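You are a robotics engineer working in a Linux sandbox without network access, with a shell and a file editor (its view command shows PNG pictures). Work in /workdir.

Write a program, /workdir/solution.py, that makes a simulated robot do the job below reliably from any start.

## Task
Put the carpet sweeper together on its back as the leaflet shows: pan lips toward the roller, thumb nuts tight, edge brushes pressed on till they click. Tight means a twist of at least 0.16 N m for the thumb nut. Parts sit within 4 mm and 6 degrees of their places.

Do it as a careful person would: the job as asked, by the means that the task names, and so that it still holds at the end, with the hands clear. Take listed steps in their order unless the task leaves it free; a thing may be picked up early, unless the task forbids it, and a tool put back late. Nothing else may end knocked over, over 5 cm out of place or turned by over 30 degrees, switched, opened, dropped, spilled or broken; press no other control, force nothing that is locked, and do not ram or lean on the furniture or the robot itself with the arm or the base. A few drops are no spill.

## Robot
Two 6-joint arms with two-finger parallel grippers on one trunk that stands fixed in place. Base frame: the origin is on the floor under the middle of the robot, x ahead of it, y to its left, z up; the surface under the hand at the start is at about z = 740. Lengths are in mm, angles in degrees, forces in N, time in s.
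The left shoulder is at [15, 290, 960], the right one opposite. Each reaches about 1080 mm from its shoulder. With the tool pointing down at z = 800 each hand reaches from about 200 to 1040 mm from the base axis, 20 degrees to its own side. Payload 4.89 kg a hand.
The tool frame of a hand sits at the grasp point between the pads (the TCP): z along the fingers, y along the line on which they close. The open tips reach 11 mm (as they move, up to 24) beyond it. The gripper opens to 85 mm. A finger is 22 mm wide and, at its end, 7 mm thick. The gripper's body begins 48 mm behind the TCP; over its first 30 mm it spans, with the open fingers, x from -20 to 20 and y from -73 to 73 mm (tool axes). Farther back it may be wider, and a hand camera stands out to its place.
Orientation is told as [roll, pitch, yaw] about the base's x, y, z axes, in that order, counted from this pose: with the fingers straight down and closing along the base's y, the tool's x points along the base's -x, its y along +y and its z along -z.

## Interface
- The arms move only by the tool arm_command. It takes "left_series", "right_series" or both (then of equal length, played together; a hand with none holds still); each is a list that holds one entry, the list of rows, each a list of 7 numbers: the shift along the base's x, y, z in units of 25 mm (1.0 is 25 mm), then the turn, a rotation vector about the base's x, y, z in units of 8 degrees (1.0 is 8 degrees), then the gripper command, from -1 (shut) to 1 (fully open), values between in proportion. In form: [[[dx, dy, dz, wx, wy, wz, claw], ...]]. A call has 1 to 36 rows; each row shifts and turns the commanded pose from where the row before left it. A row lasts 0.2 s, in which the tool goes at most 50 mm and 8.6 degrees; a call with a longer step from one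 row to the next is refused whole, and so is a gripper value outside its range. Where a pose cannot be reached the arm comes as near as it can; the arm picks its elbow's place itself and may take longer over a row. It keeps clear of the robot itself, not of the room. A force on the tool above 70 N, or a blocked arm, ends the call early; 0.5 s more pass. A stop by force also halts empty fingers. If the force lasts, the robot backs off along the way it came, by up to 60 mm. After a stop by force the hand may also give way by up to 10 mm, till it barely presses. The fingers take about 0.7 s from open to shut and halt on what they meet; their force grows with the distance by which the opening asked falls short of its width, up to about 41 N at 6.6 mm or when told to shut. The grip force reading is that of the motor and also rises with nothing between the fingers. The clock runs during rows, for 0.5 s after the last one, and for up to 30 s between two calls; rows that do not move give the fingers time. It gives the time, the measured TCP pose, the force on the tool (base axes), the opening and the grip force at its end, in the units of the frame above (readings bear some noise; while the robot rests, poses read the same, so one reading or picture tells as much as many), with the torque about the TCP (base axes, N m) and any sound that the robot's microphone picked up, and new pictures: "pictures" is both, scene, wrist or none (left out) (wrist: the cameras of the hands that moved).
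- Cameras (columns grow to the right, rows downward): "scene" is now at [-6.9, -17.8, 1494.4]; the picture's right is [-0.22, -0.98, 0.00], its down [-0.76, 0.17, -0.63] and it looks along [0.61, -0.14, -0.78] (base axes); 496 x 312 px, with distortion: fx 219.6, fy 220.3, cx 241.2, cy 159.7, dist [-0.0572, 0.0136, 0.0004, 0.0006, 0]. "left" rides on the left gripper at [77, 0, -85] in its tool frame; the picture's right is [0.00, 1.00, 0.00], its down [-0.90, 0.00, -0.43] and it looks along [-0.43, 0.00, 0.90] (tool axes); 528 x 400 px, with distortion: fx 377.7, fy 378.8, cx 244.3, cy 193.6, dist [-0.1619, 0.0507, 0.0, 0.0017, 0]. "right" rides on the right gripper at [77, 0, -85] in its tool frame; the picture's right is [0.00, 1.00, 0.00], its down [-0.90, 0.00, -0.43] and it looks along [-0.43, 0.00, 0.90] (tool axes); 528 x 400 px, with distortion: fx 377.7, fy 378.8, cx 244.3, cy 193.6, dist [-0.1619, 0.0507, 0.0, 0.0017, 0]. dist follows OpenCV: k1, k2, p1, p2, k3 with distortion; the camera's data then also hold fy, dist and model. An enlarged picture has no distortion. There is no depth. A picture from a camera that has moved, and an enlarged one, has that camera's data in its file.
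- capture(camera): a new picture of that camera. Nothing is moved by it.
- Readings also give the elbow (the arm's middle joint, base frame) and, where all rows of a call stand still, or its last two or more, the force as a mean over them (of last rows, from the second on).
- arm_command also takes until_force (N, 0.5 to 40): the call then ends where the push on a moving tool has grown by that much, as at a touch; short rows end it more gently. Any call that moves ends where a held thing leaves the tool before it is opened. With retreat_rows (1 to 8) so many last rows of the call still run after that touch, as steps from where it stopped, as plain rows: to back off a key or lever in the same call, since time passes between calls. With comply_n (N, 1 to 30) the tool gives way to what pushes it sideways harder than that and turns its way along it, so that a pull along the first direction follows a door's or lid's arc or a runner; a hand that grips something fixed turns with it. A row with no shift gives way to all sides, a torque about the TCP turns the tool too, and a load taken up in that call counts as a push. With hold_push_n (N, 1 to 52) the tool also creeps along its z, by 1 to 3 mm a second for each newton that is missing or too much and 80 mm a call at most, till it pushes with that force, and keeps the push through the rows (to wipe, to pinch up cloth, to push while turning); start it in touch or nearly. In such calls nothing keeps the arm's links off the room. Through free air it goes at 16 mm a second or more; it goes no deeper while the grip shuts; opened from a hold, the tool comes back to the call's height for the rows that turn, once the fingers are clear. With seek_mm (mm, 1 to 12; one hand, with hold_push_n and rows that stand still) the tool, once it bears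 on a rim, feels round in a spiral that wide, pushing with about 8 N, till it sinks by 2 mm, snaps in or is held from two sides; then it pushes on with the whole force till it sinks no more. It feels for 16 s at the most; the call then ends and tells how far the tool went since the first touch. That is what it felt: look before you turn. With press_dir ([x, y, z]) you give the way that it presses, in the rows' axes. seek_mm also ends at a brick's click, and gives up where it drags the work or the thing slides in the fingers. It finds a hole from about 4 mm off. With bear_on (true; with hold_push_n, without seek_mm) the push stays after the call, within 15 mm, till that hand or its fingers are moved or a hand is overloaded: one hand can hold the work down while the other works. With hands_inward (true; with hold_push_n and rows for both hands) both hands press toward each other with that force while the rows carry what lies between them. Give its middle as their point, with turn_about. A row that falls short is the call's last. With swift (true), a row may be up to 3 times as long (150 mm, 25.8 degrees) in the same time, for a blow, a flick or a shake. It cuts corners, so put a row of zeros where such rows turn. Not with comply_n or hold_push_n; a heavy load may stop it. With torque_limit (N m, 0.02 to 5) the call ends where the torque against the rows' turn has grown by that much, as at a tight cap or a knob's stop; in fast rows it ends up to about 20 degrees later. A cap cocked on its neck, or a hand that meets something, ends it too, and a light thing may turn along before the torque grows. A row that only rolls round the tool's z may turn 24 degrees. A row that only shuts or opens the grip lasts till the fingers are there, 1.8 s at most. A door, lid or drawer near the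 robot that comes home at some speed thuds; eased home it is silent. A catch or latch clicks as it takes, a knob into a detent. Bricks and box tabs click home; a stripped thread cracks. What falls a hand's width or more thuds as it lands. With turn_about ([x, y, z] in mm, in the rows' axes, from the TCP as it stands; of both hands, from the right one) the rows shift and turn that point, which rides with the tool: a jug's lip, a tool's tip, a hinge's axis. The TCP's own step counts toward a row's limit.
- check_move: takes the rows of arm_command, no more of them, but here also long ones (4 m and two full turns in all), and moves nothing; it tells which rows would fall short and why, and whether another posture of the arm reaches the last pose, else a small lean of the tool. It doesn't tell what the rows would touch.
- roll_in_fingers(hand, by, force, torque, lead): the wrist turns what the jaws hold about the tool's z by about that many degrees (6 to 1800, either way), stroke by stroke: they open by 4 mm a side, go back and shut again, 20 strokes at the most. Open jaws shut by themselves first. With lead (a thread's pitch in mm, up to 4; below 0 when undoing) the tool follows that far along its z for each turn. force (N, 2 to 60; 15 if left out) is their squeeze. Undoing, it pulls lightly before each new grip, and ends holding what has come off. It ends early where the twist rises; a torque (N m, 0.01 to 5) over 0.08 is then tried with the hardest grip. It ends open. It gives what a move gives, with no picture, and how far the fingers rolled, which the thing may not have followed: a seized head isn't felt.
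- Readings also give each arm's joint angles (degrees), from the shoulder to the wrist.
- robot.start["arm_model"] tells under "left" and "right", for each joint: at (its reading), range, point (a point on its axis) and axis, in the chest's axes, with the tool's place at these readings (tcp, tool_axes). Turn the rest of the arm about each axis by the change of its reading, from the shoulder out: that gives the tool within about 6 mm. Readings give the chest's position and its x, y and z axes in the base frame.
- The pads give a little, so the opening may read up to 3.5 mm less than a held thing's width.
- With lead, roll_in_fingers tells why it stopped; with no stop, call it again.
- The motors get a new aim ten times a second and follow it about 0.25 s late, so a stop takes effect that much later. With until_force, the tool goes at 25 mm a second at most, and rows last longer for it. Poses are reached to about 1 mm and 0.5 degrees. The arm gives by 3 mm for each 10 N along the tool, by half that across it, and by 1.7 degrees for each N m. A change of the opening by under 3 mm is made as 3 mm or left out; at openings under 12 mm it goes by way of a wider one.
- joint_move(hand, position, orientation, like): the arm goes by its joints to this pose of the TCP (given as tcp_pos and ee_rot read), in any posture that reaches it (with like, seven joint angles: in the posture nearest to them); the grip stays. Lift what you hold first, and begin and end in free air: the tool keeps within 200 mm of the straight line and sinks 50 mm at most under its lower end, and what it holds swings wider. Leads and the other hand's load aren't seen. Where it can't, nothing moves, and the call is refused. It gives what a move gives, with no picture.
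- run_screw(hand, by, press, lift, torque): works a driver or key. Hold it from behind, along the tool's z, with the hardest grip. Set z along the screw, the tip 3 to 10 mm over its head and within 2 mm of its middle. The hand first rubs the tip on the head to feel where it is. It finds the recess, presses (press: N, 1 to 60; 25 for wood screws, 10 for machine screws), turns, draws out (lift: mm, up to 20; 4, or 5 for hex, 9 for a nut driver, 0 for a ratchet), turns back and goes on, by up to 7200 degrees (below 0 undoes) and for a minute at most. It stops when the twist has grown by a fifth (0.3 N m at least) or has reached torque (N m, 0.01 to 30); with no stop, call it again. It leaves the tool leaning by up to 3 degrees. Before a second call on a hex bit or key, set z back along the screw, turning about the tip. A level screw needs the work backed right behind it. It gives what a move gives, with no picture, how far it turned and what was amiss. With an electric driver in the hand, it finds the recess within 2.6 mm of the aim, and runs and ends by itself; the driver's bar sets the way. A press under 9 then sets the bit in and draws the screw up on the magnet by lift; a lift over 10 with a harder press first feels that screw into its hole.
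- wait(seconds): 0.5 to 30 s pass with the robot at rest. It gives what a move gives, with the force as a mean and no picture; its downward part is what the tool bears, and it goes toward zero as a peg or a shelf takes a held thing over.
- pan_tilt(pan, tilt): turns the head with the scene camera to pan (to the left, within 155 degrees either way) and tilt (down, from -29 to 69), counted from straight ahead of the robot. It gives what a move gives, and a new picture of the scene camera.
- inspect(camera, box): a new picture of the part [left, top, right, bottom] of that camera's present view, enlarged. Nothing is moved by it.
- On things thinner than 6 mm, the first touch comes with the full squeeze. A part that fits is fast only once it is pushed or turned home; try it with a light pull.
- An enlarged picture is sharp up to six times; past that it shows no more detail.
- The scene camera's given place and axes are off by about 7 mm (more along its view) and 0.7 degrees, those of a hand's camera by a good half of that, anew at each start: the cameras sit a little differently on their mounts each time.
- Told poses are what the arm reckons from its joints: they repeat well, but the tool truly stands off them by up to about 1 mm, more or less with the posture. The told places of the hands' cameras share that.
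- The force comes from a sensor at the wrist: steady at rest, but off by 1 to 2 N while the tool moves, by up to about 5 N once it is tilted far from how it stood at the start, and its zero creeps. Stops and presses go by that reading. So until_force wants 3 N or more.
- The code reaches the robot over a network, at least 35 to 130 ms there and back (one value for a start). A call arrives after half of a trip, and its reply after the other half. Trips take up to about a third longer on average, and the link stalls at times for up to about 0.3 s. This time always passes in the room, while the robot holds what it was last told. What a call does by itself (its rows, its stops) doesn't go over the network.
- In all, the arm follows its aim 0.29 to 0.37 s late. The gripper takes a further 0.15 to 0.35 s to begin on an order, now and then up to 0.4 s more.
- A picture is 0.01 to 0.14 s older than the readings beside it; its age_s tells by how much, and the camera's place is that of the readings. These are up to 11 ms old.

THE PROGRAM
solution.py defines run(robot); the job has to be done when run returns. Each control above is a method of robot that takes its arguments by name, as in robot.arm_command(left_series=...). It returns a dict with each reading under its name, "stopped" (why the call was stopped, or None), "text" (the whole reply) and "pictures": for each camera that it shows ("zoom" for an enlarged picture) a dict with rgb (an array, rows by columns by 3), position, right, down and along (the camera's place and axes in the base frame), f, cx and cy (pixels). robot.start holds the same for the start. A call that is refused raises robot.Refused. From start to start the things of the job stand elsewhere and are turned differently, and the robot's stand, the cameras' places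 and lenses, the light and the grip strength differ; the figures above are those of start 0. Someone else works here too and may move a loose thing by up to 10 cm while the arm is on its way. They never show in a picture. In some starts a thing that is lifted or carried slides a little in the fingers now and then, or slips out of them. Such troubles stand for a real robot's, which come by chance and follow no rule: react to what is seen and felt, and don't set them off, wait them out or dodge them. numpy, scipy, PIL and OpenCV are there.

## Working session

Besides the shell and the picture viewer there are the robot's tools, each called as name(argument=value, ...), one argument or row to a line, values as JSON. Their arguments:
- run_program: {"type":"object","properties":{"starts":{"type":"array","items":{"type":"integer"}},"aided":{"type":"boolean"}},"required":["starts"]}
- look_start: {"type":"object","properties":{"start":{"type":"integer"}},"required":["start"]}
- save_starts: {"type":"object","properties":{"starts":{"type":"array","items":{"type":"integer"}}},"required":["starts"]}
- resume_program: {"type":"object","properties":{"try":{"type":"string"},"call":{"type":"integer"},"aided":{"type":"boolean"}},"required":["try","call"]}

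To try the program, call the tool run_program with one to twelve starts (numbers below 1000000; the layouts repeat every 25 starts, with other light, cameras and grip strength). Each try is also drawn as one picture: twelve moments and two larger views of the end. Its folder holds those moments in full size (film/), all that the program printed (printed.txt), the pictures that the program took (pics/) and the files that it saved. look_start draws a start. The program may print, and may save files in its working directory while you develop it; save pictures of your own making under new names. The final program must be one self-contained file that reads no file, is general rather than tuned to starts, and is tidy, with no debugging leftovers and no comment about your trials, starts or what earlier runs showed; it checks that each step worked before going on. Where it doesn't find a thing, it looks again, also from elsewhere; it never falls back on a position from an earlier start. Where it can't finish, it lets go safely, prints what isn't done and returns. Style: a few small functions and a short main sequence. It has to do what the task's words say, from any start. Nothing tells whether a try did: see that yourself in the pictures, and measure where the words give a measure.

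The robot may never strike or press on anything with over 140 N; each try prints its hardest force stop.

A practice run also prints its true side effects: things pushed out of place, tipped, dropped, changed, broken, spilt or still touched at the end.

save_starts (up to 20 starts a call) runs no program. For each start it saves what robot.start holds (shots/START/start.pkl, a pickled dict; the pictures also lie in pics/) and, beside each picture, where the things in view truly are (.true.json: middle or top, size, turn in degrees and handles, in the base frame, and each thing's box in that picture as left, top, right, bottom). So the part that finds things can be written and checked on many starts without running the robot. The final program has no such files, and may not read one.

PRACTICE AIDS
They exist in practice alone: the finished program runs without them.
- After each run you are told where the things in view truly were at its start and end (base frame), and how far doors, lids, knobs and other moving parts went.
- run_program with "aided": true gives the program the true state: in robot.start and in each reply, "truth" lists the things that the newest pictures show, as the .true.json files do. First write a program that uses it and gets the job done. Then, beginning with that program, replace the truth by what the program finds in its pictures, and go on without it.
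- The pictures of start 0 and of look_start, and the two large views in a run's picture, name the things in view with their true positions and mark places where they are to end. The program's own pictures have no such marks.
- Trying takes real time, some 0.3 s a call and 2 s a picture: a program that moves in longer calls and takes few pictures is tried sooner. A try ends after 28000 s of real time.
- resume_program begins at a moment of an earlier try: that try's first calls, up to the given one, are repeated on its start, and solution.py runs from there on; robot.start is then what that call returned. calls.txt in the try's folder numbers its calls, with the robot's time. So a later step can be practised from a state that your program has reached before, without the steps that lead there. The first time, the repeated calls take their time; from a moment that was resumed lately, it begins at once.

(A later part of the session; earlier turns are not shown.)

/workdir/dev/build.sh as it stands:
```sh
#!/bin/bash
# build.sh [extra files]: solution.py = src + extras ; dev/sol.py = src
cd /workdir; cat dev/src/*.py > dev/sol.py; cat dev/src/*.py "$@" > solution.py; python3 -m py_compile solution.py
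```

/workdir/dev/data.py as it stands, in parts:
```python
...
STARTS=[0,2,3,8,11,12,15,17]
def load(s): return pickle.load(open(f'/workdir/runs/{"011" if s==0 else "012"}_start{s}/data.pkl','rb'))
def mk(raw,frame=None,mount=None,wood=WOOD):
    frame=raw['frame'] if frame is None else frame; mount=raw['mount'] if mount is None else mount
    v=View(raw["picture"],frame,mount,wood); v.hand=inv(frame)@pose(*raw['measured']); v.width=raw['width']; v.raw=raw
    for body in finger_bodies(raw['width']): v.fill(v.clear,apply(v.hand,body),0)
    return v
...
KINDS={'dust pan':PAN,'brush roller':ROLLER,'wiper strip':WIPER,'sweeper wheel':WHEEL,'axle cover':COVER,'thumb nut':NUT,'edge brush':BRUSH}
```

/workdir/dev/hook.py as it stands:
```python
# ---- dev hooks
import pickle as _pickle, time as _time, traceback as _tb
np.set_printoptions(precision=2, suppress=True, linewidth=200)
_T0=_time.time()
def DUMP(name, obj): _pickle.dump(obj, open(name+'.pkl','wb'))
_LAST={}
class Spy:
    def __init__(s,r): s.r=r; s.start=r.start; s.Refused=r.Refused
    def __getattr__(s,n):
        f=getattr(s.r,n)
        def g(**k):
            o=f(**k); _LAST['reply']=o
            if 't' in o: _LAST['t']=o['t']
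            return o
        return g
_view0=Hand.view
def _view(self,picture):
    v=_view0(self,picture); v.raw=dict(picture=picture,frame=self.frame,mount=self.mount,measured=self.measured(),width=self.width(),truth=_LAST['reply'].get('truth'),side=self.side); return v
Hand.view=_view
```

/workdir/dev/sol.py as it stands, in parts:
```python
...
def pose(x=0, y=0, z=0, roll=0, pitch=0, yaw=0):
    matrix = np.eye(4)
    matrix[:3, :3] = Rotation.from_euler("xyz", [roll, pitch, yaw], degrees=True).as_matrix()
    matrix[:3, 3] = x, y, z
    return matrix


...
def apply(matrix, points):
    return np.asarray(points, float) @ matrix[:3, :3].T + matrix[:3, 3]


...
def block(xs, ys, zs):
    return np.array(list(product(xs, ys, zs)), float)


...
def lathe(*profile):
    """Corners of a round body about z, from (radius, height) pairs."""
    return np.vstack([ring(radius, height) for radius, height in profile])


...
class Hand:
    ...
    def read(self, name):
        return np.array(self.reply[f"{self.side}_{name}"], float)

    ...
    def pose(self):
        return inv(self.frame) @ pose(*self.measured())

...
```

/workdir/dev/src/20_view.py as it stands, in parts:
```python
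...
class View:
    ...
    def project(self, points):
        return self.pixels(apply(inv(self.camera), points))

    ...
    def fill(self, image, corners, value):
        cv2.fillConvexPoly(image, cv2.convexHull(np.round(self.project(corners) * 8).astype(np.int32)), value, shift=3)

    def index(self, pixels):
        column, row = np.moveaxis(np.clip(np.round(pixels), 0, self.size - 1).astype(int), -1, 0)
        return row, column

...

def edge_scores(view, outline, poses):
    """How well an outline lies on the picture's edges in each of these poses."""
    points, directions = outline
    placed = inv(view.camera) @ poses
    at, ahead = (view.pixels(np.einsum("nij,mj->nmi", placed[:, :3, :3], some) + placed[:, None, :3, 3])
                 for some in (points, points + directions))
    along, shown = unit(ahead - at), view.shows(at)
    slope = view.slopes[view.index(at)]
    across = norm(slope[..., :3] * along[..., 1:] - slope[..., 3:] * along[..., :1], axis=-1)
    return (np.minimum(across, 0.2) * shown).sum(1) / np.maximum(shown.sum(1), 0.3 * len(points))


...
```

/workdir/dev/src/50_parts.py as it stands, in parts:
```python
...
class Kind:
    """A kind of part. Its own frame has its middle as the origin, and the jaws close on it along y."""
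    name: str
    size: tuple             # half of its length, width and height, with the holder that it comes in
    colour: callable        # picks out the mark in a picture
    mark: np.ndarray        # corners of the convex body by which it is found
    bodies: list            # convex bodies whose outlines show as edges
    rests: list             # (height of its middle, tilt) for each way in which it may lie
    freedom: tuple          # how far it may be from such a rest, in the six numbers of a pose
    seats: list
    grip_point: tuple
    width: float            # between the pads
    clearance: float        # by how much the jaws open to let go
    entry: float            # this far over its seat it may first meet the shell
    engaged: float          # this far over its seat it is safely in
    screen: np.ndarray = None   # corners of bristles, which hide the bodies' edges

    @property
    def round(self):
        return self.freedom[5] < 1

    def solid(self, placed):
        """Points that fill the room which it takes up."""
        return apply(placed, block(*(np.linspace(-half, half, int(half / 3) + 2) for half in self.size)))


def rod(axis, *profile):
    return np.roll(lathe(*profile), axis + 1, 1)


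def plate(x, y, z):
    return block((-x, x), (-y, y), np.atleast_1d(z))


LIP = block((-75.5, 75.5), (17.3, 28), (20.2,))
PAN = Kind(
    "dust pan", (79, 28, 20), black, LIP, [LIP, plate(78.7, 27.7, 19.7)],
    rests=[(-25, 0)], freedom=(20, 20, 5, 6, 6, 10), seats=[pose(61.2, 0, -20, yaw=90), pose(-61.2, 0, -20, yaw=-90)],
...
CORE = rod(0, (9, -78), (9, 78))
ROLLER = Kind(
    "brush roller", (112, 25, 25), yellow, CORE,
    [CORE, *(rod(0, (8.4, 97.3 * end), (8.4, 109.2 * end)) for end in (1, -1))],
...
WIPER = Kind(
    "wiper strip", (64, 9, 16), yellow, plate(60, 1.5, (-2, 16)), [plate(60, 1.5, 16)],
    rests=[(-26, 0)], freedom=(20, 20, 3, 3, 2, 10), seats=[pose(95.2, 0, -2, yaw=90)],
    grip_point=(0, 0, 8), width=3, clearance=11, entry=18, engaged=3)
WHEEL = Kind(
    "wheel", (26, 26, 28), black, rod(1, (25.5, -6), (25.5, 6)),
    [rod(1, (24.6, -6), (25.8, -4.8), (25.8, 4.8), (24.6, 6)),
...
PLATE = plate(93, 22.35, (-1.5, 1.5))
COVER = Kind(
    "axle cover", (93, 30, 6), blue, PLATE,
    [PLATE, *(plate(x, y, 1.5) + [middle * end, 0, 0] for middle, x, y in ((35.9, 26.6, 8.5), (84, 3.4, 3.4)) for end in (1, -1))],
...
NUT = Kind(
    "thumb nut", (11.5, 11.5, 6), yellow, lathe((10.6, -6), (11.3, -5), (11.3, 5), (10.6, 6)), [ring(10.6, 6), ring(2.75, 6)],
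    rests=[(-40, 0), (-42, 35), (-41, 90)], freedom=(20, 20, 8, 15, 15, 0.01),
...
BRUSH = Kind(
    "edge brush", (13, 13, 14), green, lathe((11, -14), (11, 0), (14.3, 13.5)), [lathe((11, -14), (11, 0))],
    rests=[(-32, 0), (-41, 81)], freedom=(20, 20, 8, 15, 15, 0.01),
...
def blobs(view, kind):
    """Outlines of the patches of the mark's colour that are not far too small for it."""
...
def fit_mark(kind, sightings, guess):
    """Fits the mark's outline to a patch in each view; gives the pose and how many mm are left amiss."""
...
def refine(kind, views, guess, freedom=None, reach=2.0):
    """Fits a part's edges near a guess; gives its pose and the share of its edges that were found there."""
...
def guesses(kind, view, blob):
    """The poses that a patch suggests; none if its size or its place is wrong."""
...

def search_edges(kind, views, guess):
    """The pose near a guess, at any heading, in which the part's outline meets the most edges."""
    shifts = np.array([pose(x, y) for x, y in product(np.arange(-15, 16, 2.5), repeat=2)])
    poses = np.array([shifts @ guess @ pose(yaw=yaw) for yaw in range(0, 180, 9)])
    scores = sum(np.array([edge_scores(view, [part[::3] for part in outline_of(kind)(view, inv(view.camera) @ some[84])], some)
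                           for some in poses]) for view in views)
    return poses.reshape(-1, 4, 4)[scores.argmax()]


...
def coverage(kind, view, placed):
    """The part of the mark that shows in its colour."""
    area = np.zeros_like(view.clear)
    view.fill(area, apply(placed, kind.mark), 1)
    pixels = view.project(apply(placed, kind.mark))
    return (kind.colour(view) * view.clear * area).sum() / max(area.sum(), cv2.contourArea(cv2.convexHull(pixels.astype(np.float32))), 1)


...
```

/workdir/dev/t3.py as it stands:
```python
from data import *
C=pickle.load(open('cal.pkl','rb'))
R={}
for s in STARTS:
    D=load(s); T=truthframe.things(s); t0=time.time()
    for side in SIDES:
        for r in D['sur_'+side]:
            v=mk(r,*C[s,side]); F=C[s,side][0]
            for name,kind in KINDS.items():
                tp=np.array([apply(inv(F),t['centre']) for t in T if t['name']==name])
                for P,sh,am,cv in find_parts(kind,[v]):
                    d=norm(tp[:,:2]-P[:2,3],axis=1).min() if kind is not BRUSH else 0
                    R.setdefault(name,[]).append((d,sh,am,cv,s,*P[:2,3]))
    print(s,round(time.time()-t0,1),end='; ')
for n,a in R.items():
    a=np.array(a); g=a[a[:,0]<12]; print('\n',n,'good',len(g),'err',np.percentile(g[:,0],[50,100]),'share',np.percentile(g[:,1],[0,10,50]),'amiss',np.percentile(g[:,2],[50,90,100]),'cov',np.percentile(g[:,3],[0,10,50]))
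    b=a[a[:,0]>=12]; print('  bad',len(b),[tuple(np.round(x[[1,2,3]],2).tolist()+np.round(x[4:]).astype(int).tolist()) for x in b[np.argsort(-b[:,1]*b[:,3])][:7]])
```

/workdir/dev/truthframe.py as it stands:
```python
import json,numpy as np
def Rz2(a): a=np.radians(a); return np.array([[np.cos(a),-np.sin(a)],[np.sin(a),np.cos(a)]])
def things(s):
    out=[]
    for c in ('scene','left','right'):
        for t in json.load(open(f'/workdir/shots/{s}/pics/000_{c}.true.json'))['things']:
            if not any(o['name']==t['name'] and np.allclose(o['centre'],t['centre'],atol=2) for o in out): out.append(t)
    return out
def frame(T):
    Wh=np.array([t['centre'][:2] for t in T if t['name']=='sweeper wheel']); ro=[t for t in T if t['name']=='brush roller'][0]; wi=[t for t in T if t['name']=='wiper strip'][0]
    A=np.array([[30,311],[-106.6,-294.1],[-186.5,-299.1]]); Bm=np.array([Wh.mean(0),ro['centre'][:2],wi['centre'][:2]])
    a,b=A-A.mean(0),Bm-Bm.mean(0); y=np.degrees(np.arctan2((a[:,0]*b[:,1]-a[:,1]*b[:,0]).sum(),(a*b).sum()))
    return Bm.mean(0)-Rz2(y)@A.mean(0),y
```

View /workdir/dev/v.png

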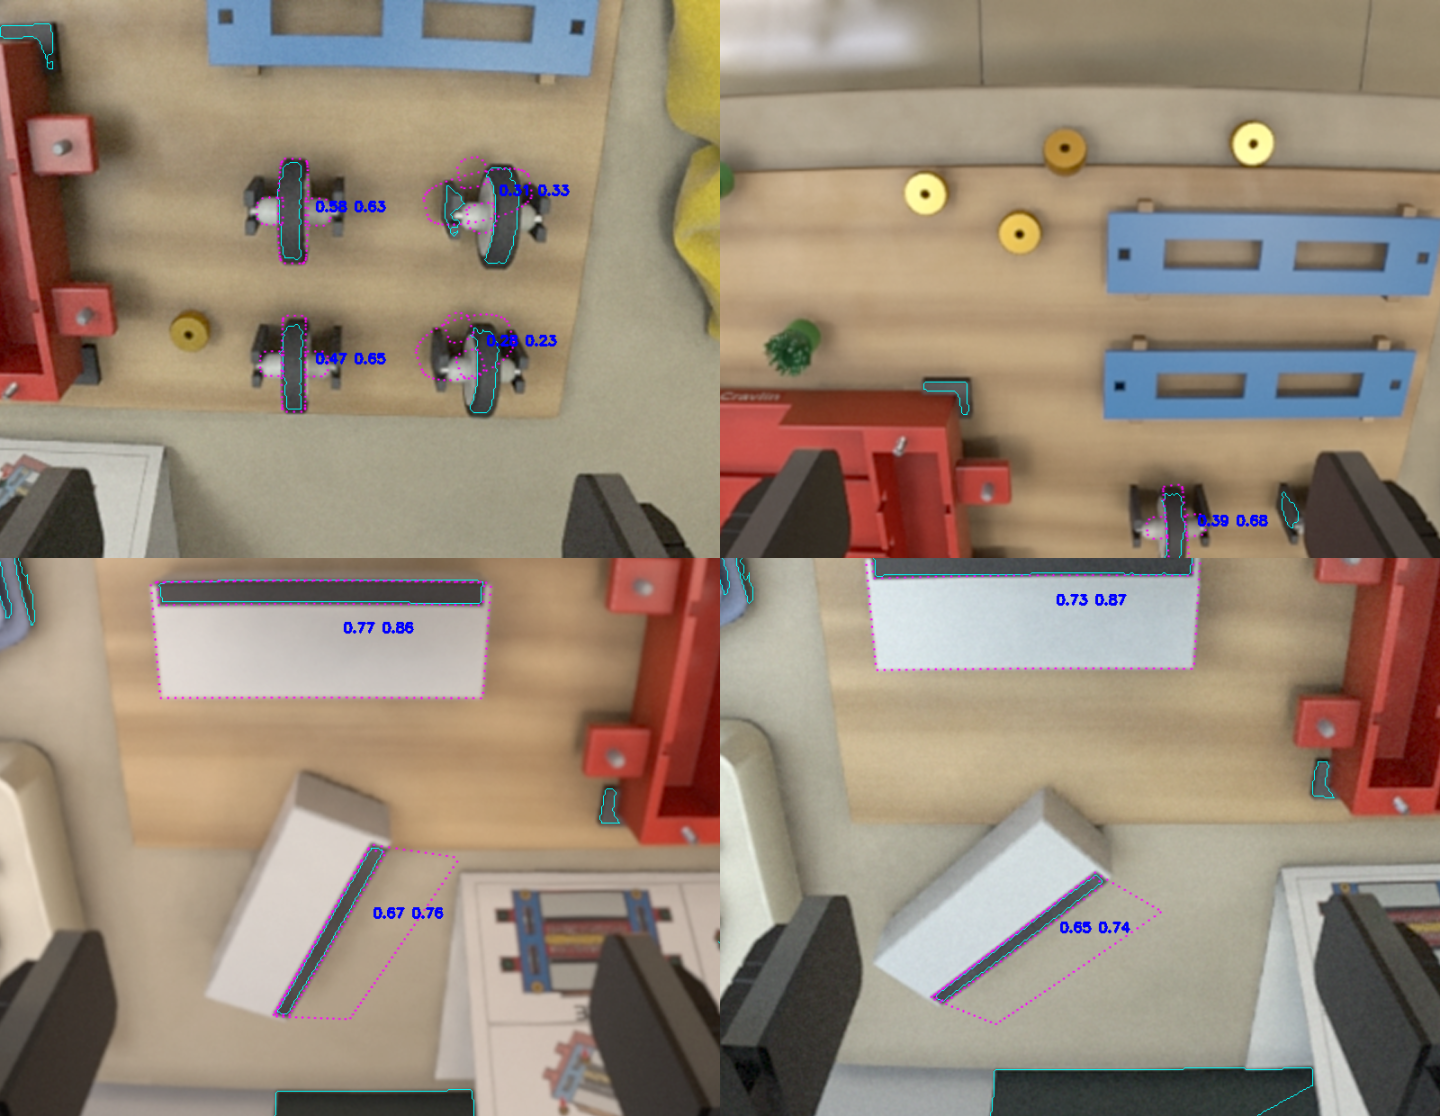

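```bash
cd /workdir/dev; python3 - <<'E'
p='src/50_parts.py'; s=open(p).read()
a=s.index('def search_edges'); 
s=s[:a]+'''def coverage(view, colour, corners):
    """How much of a body shows in that colour."""
    area = np.zeros_like(view.clear)
    view.fill(area, corners, 1)
    whole = cv2.contourArea(cv2.convexHull(view.project(corners).astype(np.float32)))
    return (colour(view) * view.clear * area).sum() / max(area.sum(), whole, 1)


def match_patch(kind, views, patches, blob, start):
    """Fits the part's mark to a patch in the first view, and to the nearest patch in each of the others."""
    sightings = [(views[0], blob)]
    for view, others in zip(views[1:], patches[1:]):
        pixel = view.project(apply(start, kind.mark.mean(0)))
        sightings += [(view, other) for other in sorted(others, key=lambda some: norm(some.mean(0) - pixel))[:1]]
    return fit_mark(kind, sightings, start)


def find_parts(kind, views, near=None):
    """The parts of this kind that the views show, each as (how much is amiss, pose)."""
    patches = [blobs(view, kind) for view in views]
    found = []
    for blob in patches[0]:
        fits = [match_patch(kind, views, patches, blob, start) for start in guesses(kind, views[0], blob)
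                if near is None or norm(start[:2, 3] - near[:2]) < 45]
        fits = [(amiss, placed, min(coverage(views[0], colour, apply(placed, corners)) for colour, corners in kind.faces)) for placed, amiss in fits]
        found += sorted(fits, key=lambda fit: fit[0]+9*(fit[2]<.45))[:1]
    return found


'''
s=s.replace('''    colour: callable        # picks out the mark in a picture
    mark: np.ndarray        # corners of the convex body by which it is found
''','''    faces: list             # (colour, corners of a convex body); the first is the mark by which it is found
''')
s=s.replace('''    @property
    def round(self):''','''    def __post_init__(self):
        self.colour, self.mark = self.faces[0]

    @property
    def round(self):''')
s=s.replace("black, LIP, [LIP","[(black, LIP), (pale, block((-75, 75), (-25, 15), (20,)))], [LIP")
s=s.replace("yellow, CORE,","[(yellow, CORE)],").replace("yellow, plate(60, 1.5, (-2, 16)),","[(yellow, plate(60, 1.5, (-2, 16)))],")
s=s.replace("black, rod(1, (25.5, -6), (25.5, 6)),","[(black, TREAD[TREAD[:, 2] > 4])],").replace("WHEEL = Kind(","TREAD = rod(1, (25, -5.3), (25, 5.3))\nWHEEL = Kind(")
s=s.replace("blue, PLATE,","[(blue, PLATE)],").replace("yellow, lathe((10.6, -6), (11.3, -5), (11.3, 5), (10.6, 6)),","[(yellow, lathe((10.6, -6), (11.3, -5), (11.3, 5), (10.6, 6)))],")
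s=s.replace("green, lathe((11, -14), (11, 0), (14.3, 13.5)),","[(green, lathe((11, -14), (11, 0), (14.3, 13.5)))],")
open(p,'w').write(s)
p='src/20_view.py'; s=open(p).read()
s=s.replace('''def edge_scores''','''def pale(view):
    return (view.lightness > -0.45) & (abs(view.redness + 0.2) < 0.2) & (view.blueness > 0.25)


def edge_scores''')
open(p,'w').write(s)
s=open('t3.py').read()
s=s.replace("for P,sh,am,cv in find_parts(kind,[v]):","for am,P,cv in find_parts(kind,[v]):\n                    if cv<.45: continue\n                    P2,sh=refine(kind,[v],P)").replace("np.argsort(-b[:,1]*b[:,3])","np.argsort(b[:,2])")
open('t3.py','w').write(s)
E
./build.sh dev/hook.py dev/collect.py; python3 t3.py
```

```text
0 2.8; 2 3.0; 3 3.2; 8 3.9; 11 2.9; 12 3.3; 15 2.8; 17 2.0; 
 sweeper wheel good 43 err [ 3.03 11.87] share [0.28 0.49 0.57] amiss [0.93 1.21 2.93] cov [0.51 0.7  0.76]
  bad 25 [(0.38, 0.75, 0.64, 3, -90, -338), (0.42, 0.96, 0.75, 12, -25, 258), (0.3, 1.1, 0.74, 8, -26, 257), (0.34, 1.17, 0.73, 3, -26, 257), (0.37, 1.19, 0.69, 15, -28, 256), (0.26, 1.24, 0.47, 15, 48, 346), (0.31, 1.43, 0.53, 8, 39, 343)]

 axle cover good 19 err [2.16 4.29] share [0.7  0.73 0.8 ] amiss [0.45 0.5  0.52] cov [0.46 0.51 0.78]
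  bad 0 []

 thumb nut good 43 err [1.63 6.34] share [0.15 0.36 0.6 ] amiss [0.33 0.43 0.64] cov [0.5  0.87 0.9 ]
  bad 8 [(0.7, 1.05, 0.47, 0, -61, 111), (0.55, 1.15, 0.58, 15, -64, 106), (0.4, 1.16, 0.66, 12, -29, 132), (0.45, 1.23, 0.51, 2, -61, 99), (0.5, 1.24, 0.71, 12, -61, 98), (0.25, 1.36, 0.59, 2, -49, 137), (0.55, 1.48, 0.58, 8, -57, 96)]

 edge brush good 44 err [0. 0.] share [0.   0.21 0.4 ] amiss [0.6  0.79 1.11] cov [0.74 0.82 0.86]
  bad 0 []

 dust pan good 19 err [3.13 9.22] share [0.51 0.56 0.77] amiss [0.54 0.89 1.  ] cov [0.6  0.65 0.83]
  bad 3 [(0.71, 0.85, 0.87, 8, -15, -286), (0.71, 1.21, 0.87, 11, -11, -276), (0.47, 1.43, 0.88, 15, -13, -278)]

 brush roller good 10 err [1.28 3.44] share [0.3  0.37 0.5 ] amiss [1.2  1.57 1.86] cov [0.72 0.84 0.87]
  bad 2 [(0.16, 3.09, 0.5, 8, -172, -320), (0.19, 3.14, 0.46, 15, -176, -317)]

 wiper strip good 8 err [1.29 2.42] share [0.4  0.43 0.46] amiss [0.4  0.53 0.56] cov [0.83 0.87 0.9 ]
  bad 9 [(0.41, 5.54, 0.85, 2, -137, -279), (0.25, 6.43, 0.74, 8, -148, -278), (0.26, 6.73, 0.93, 17, -127, -285), (0.32, 7.38, 0.73, 3, -153, -271), (0.32, 7.43, 0.7, 0, -156, -274), (0.34, 8.23, 0.75, 11, -132, -279), (0.36, 8.8, 0.82, 15, -123, -285)]
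```

```bash
cd /workdir/dev; cat > t2.py <<'E'
from data import *
C=pickle.load(open('cal.pkl','rb')); R={}
for s in STARTS:
    D=load(s)
    for k in D:
        if k[:3] in('cal','sur'): continue
        t=D[k]['truth']; kind=KINDS[t['name']]; side=D[k]['views'][0]['side']; vs=[mk(r,*C[s,side]) for r in D[k]['views']]
        G=inv(C[s,side][0])@pose(*t['centre'],yaw=t['yaw'])
        am,P,cv=min(find_parts(kind,vs,G[:3,3]),key=lambda f:norm(f[1][:3,3]-G[:3,3])); Q,sh=refine(kind,vs,P)
        tl=lambda P: np.degrees(np.arccos(P[2,2]))-(t['tilt'] if t['tilt']!=11 else 0)
        R.setdefault(kind.name,[]).append(np.r_[P[:3,3]-G[:3,3],tl(P),am,cv,Q[:3,3]-G[:3,3],tl(Q),sh])
for n,a in R.items(): print(n,'\n  mean',np.mean(a,0),'\n  min ',np.min(a,0),'\n  max ',np.max(a,0))
E
python3 t2.py
```

```text
wheel 
  mean [-1.3  -0.61  2.05  0.71  0.47  0.96  0.54  0.03 -0.95  0.23  0.7 ] 
  min  [-3.67 -1.44 -0.71  0.18  0.38  0.95 -0.09 -0.61 -2.11  0.11  0.6 ] 
  max  [-0.17  0.21  5.79  1.4   0.62  0.97  1.21  1.09  0.89  0.51  0.85]
axle cover 
  mean [ 0.15 -0.28 -1.66  0.37  0.16  0.78  0.11 -0.35  0.38  0.36  0.76] 
  min  [-0.85 -1.77 -2.65  0.02  0.14  0.77 -0.86 -0.74 -0.84  0.14  0.72] 
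  max  [0.74 1.53 0.14 0.7  0.2  0.79 0.66 0.15 1.64 0.48 0.82]
thumb nut 
  mean [ 0.23  0.16  0.81 -0.4   0.25  0.95  0.2   0.11  0.31  0.14  0.76] 
  min  [-0.61 -0.85 -1.22 -6.38  0.11  0.91 -0.56 -0.89 -1.28 -5.08  0.48] 
  max  [0.89 0.89 2.76 5.33 0.38 0.97 1.13 0.82 2.01 2.62 0.94]
edge brush 
  mean [ 0.01 -0.1   0.51  0.45  0.32  0.85  0.33  0.01  0.34  4.33  0.76] 
  min  [-0.84 -1.6  -1.49 -1.74  0.19  0.81 -0.34 -1.51 -1.88  0.92  0.48] 
  max  [ 0.62  1.18  4.48  2.1   0.58  0.91  1.43  2.41  3.93 22.45  0.94]
dust pan 
  mean [ 0.42  0.11 -1.18  0.65  0.44  0.94 -0.04 -0.15  0.76  0.61  0.8 ] 
  min  [-0.79 -3.54 -3.14 -8.4   0.18  0.9  -0.89 -1.41 -0.77 -0.31  0.75] 
  max  [2.22 2.86 4.96 2.49 1.85 0.96 1.8  1.12 2.9  1.21 0.85]
brush roller 
  mean [ 0.33 -0.05 -0.14  0.92  0.61  0.91  0.36 -0.16  1.09  1.68  0.5 ] 
  min  [-0.63 -2.84 -2.28  0.23  0.42  0.83 -0.62 -2.87 -0.07  0.36  0.36] 
  max  [2.2  3.8  1.23 1.42 0.76 0.95 2.26 3.23 4.24 2.5  0.55]
wiper strip 
  mean [0.09 0.54 0.12 0.51 0.23 0.92 0.1  0.12 3.88 1.8  0.88] 
  min  [-0.46 -1.59 -0.79  0.13  0.19  0.84 -0.37 -4.59  1.48  0.34  0.81] 
  max  [1.46 1.79 2.23 1.07 0.29 0.96 1.41 3.04 7.25 4.57 0.94]
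```

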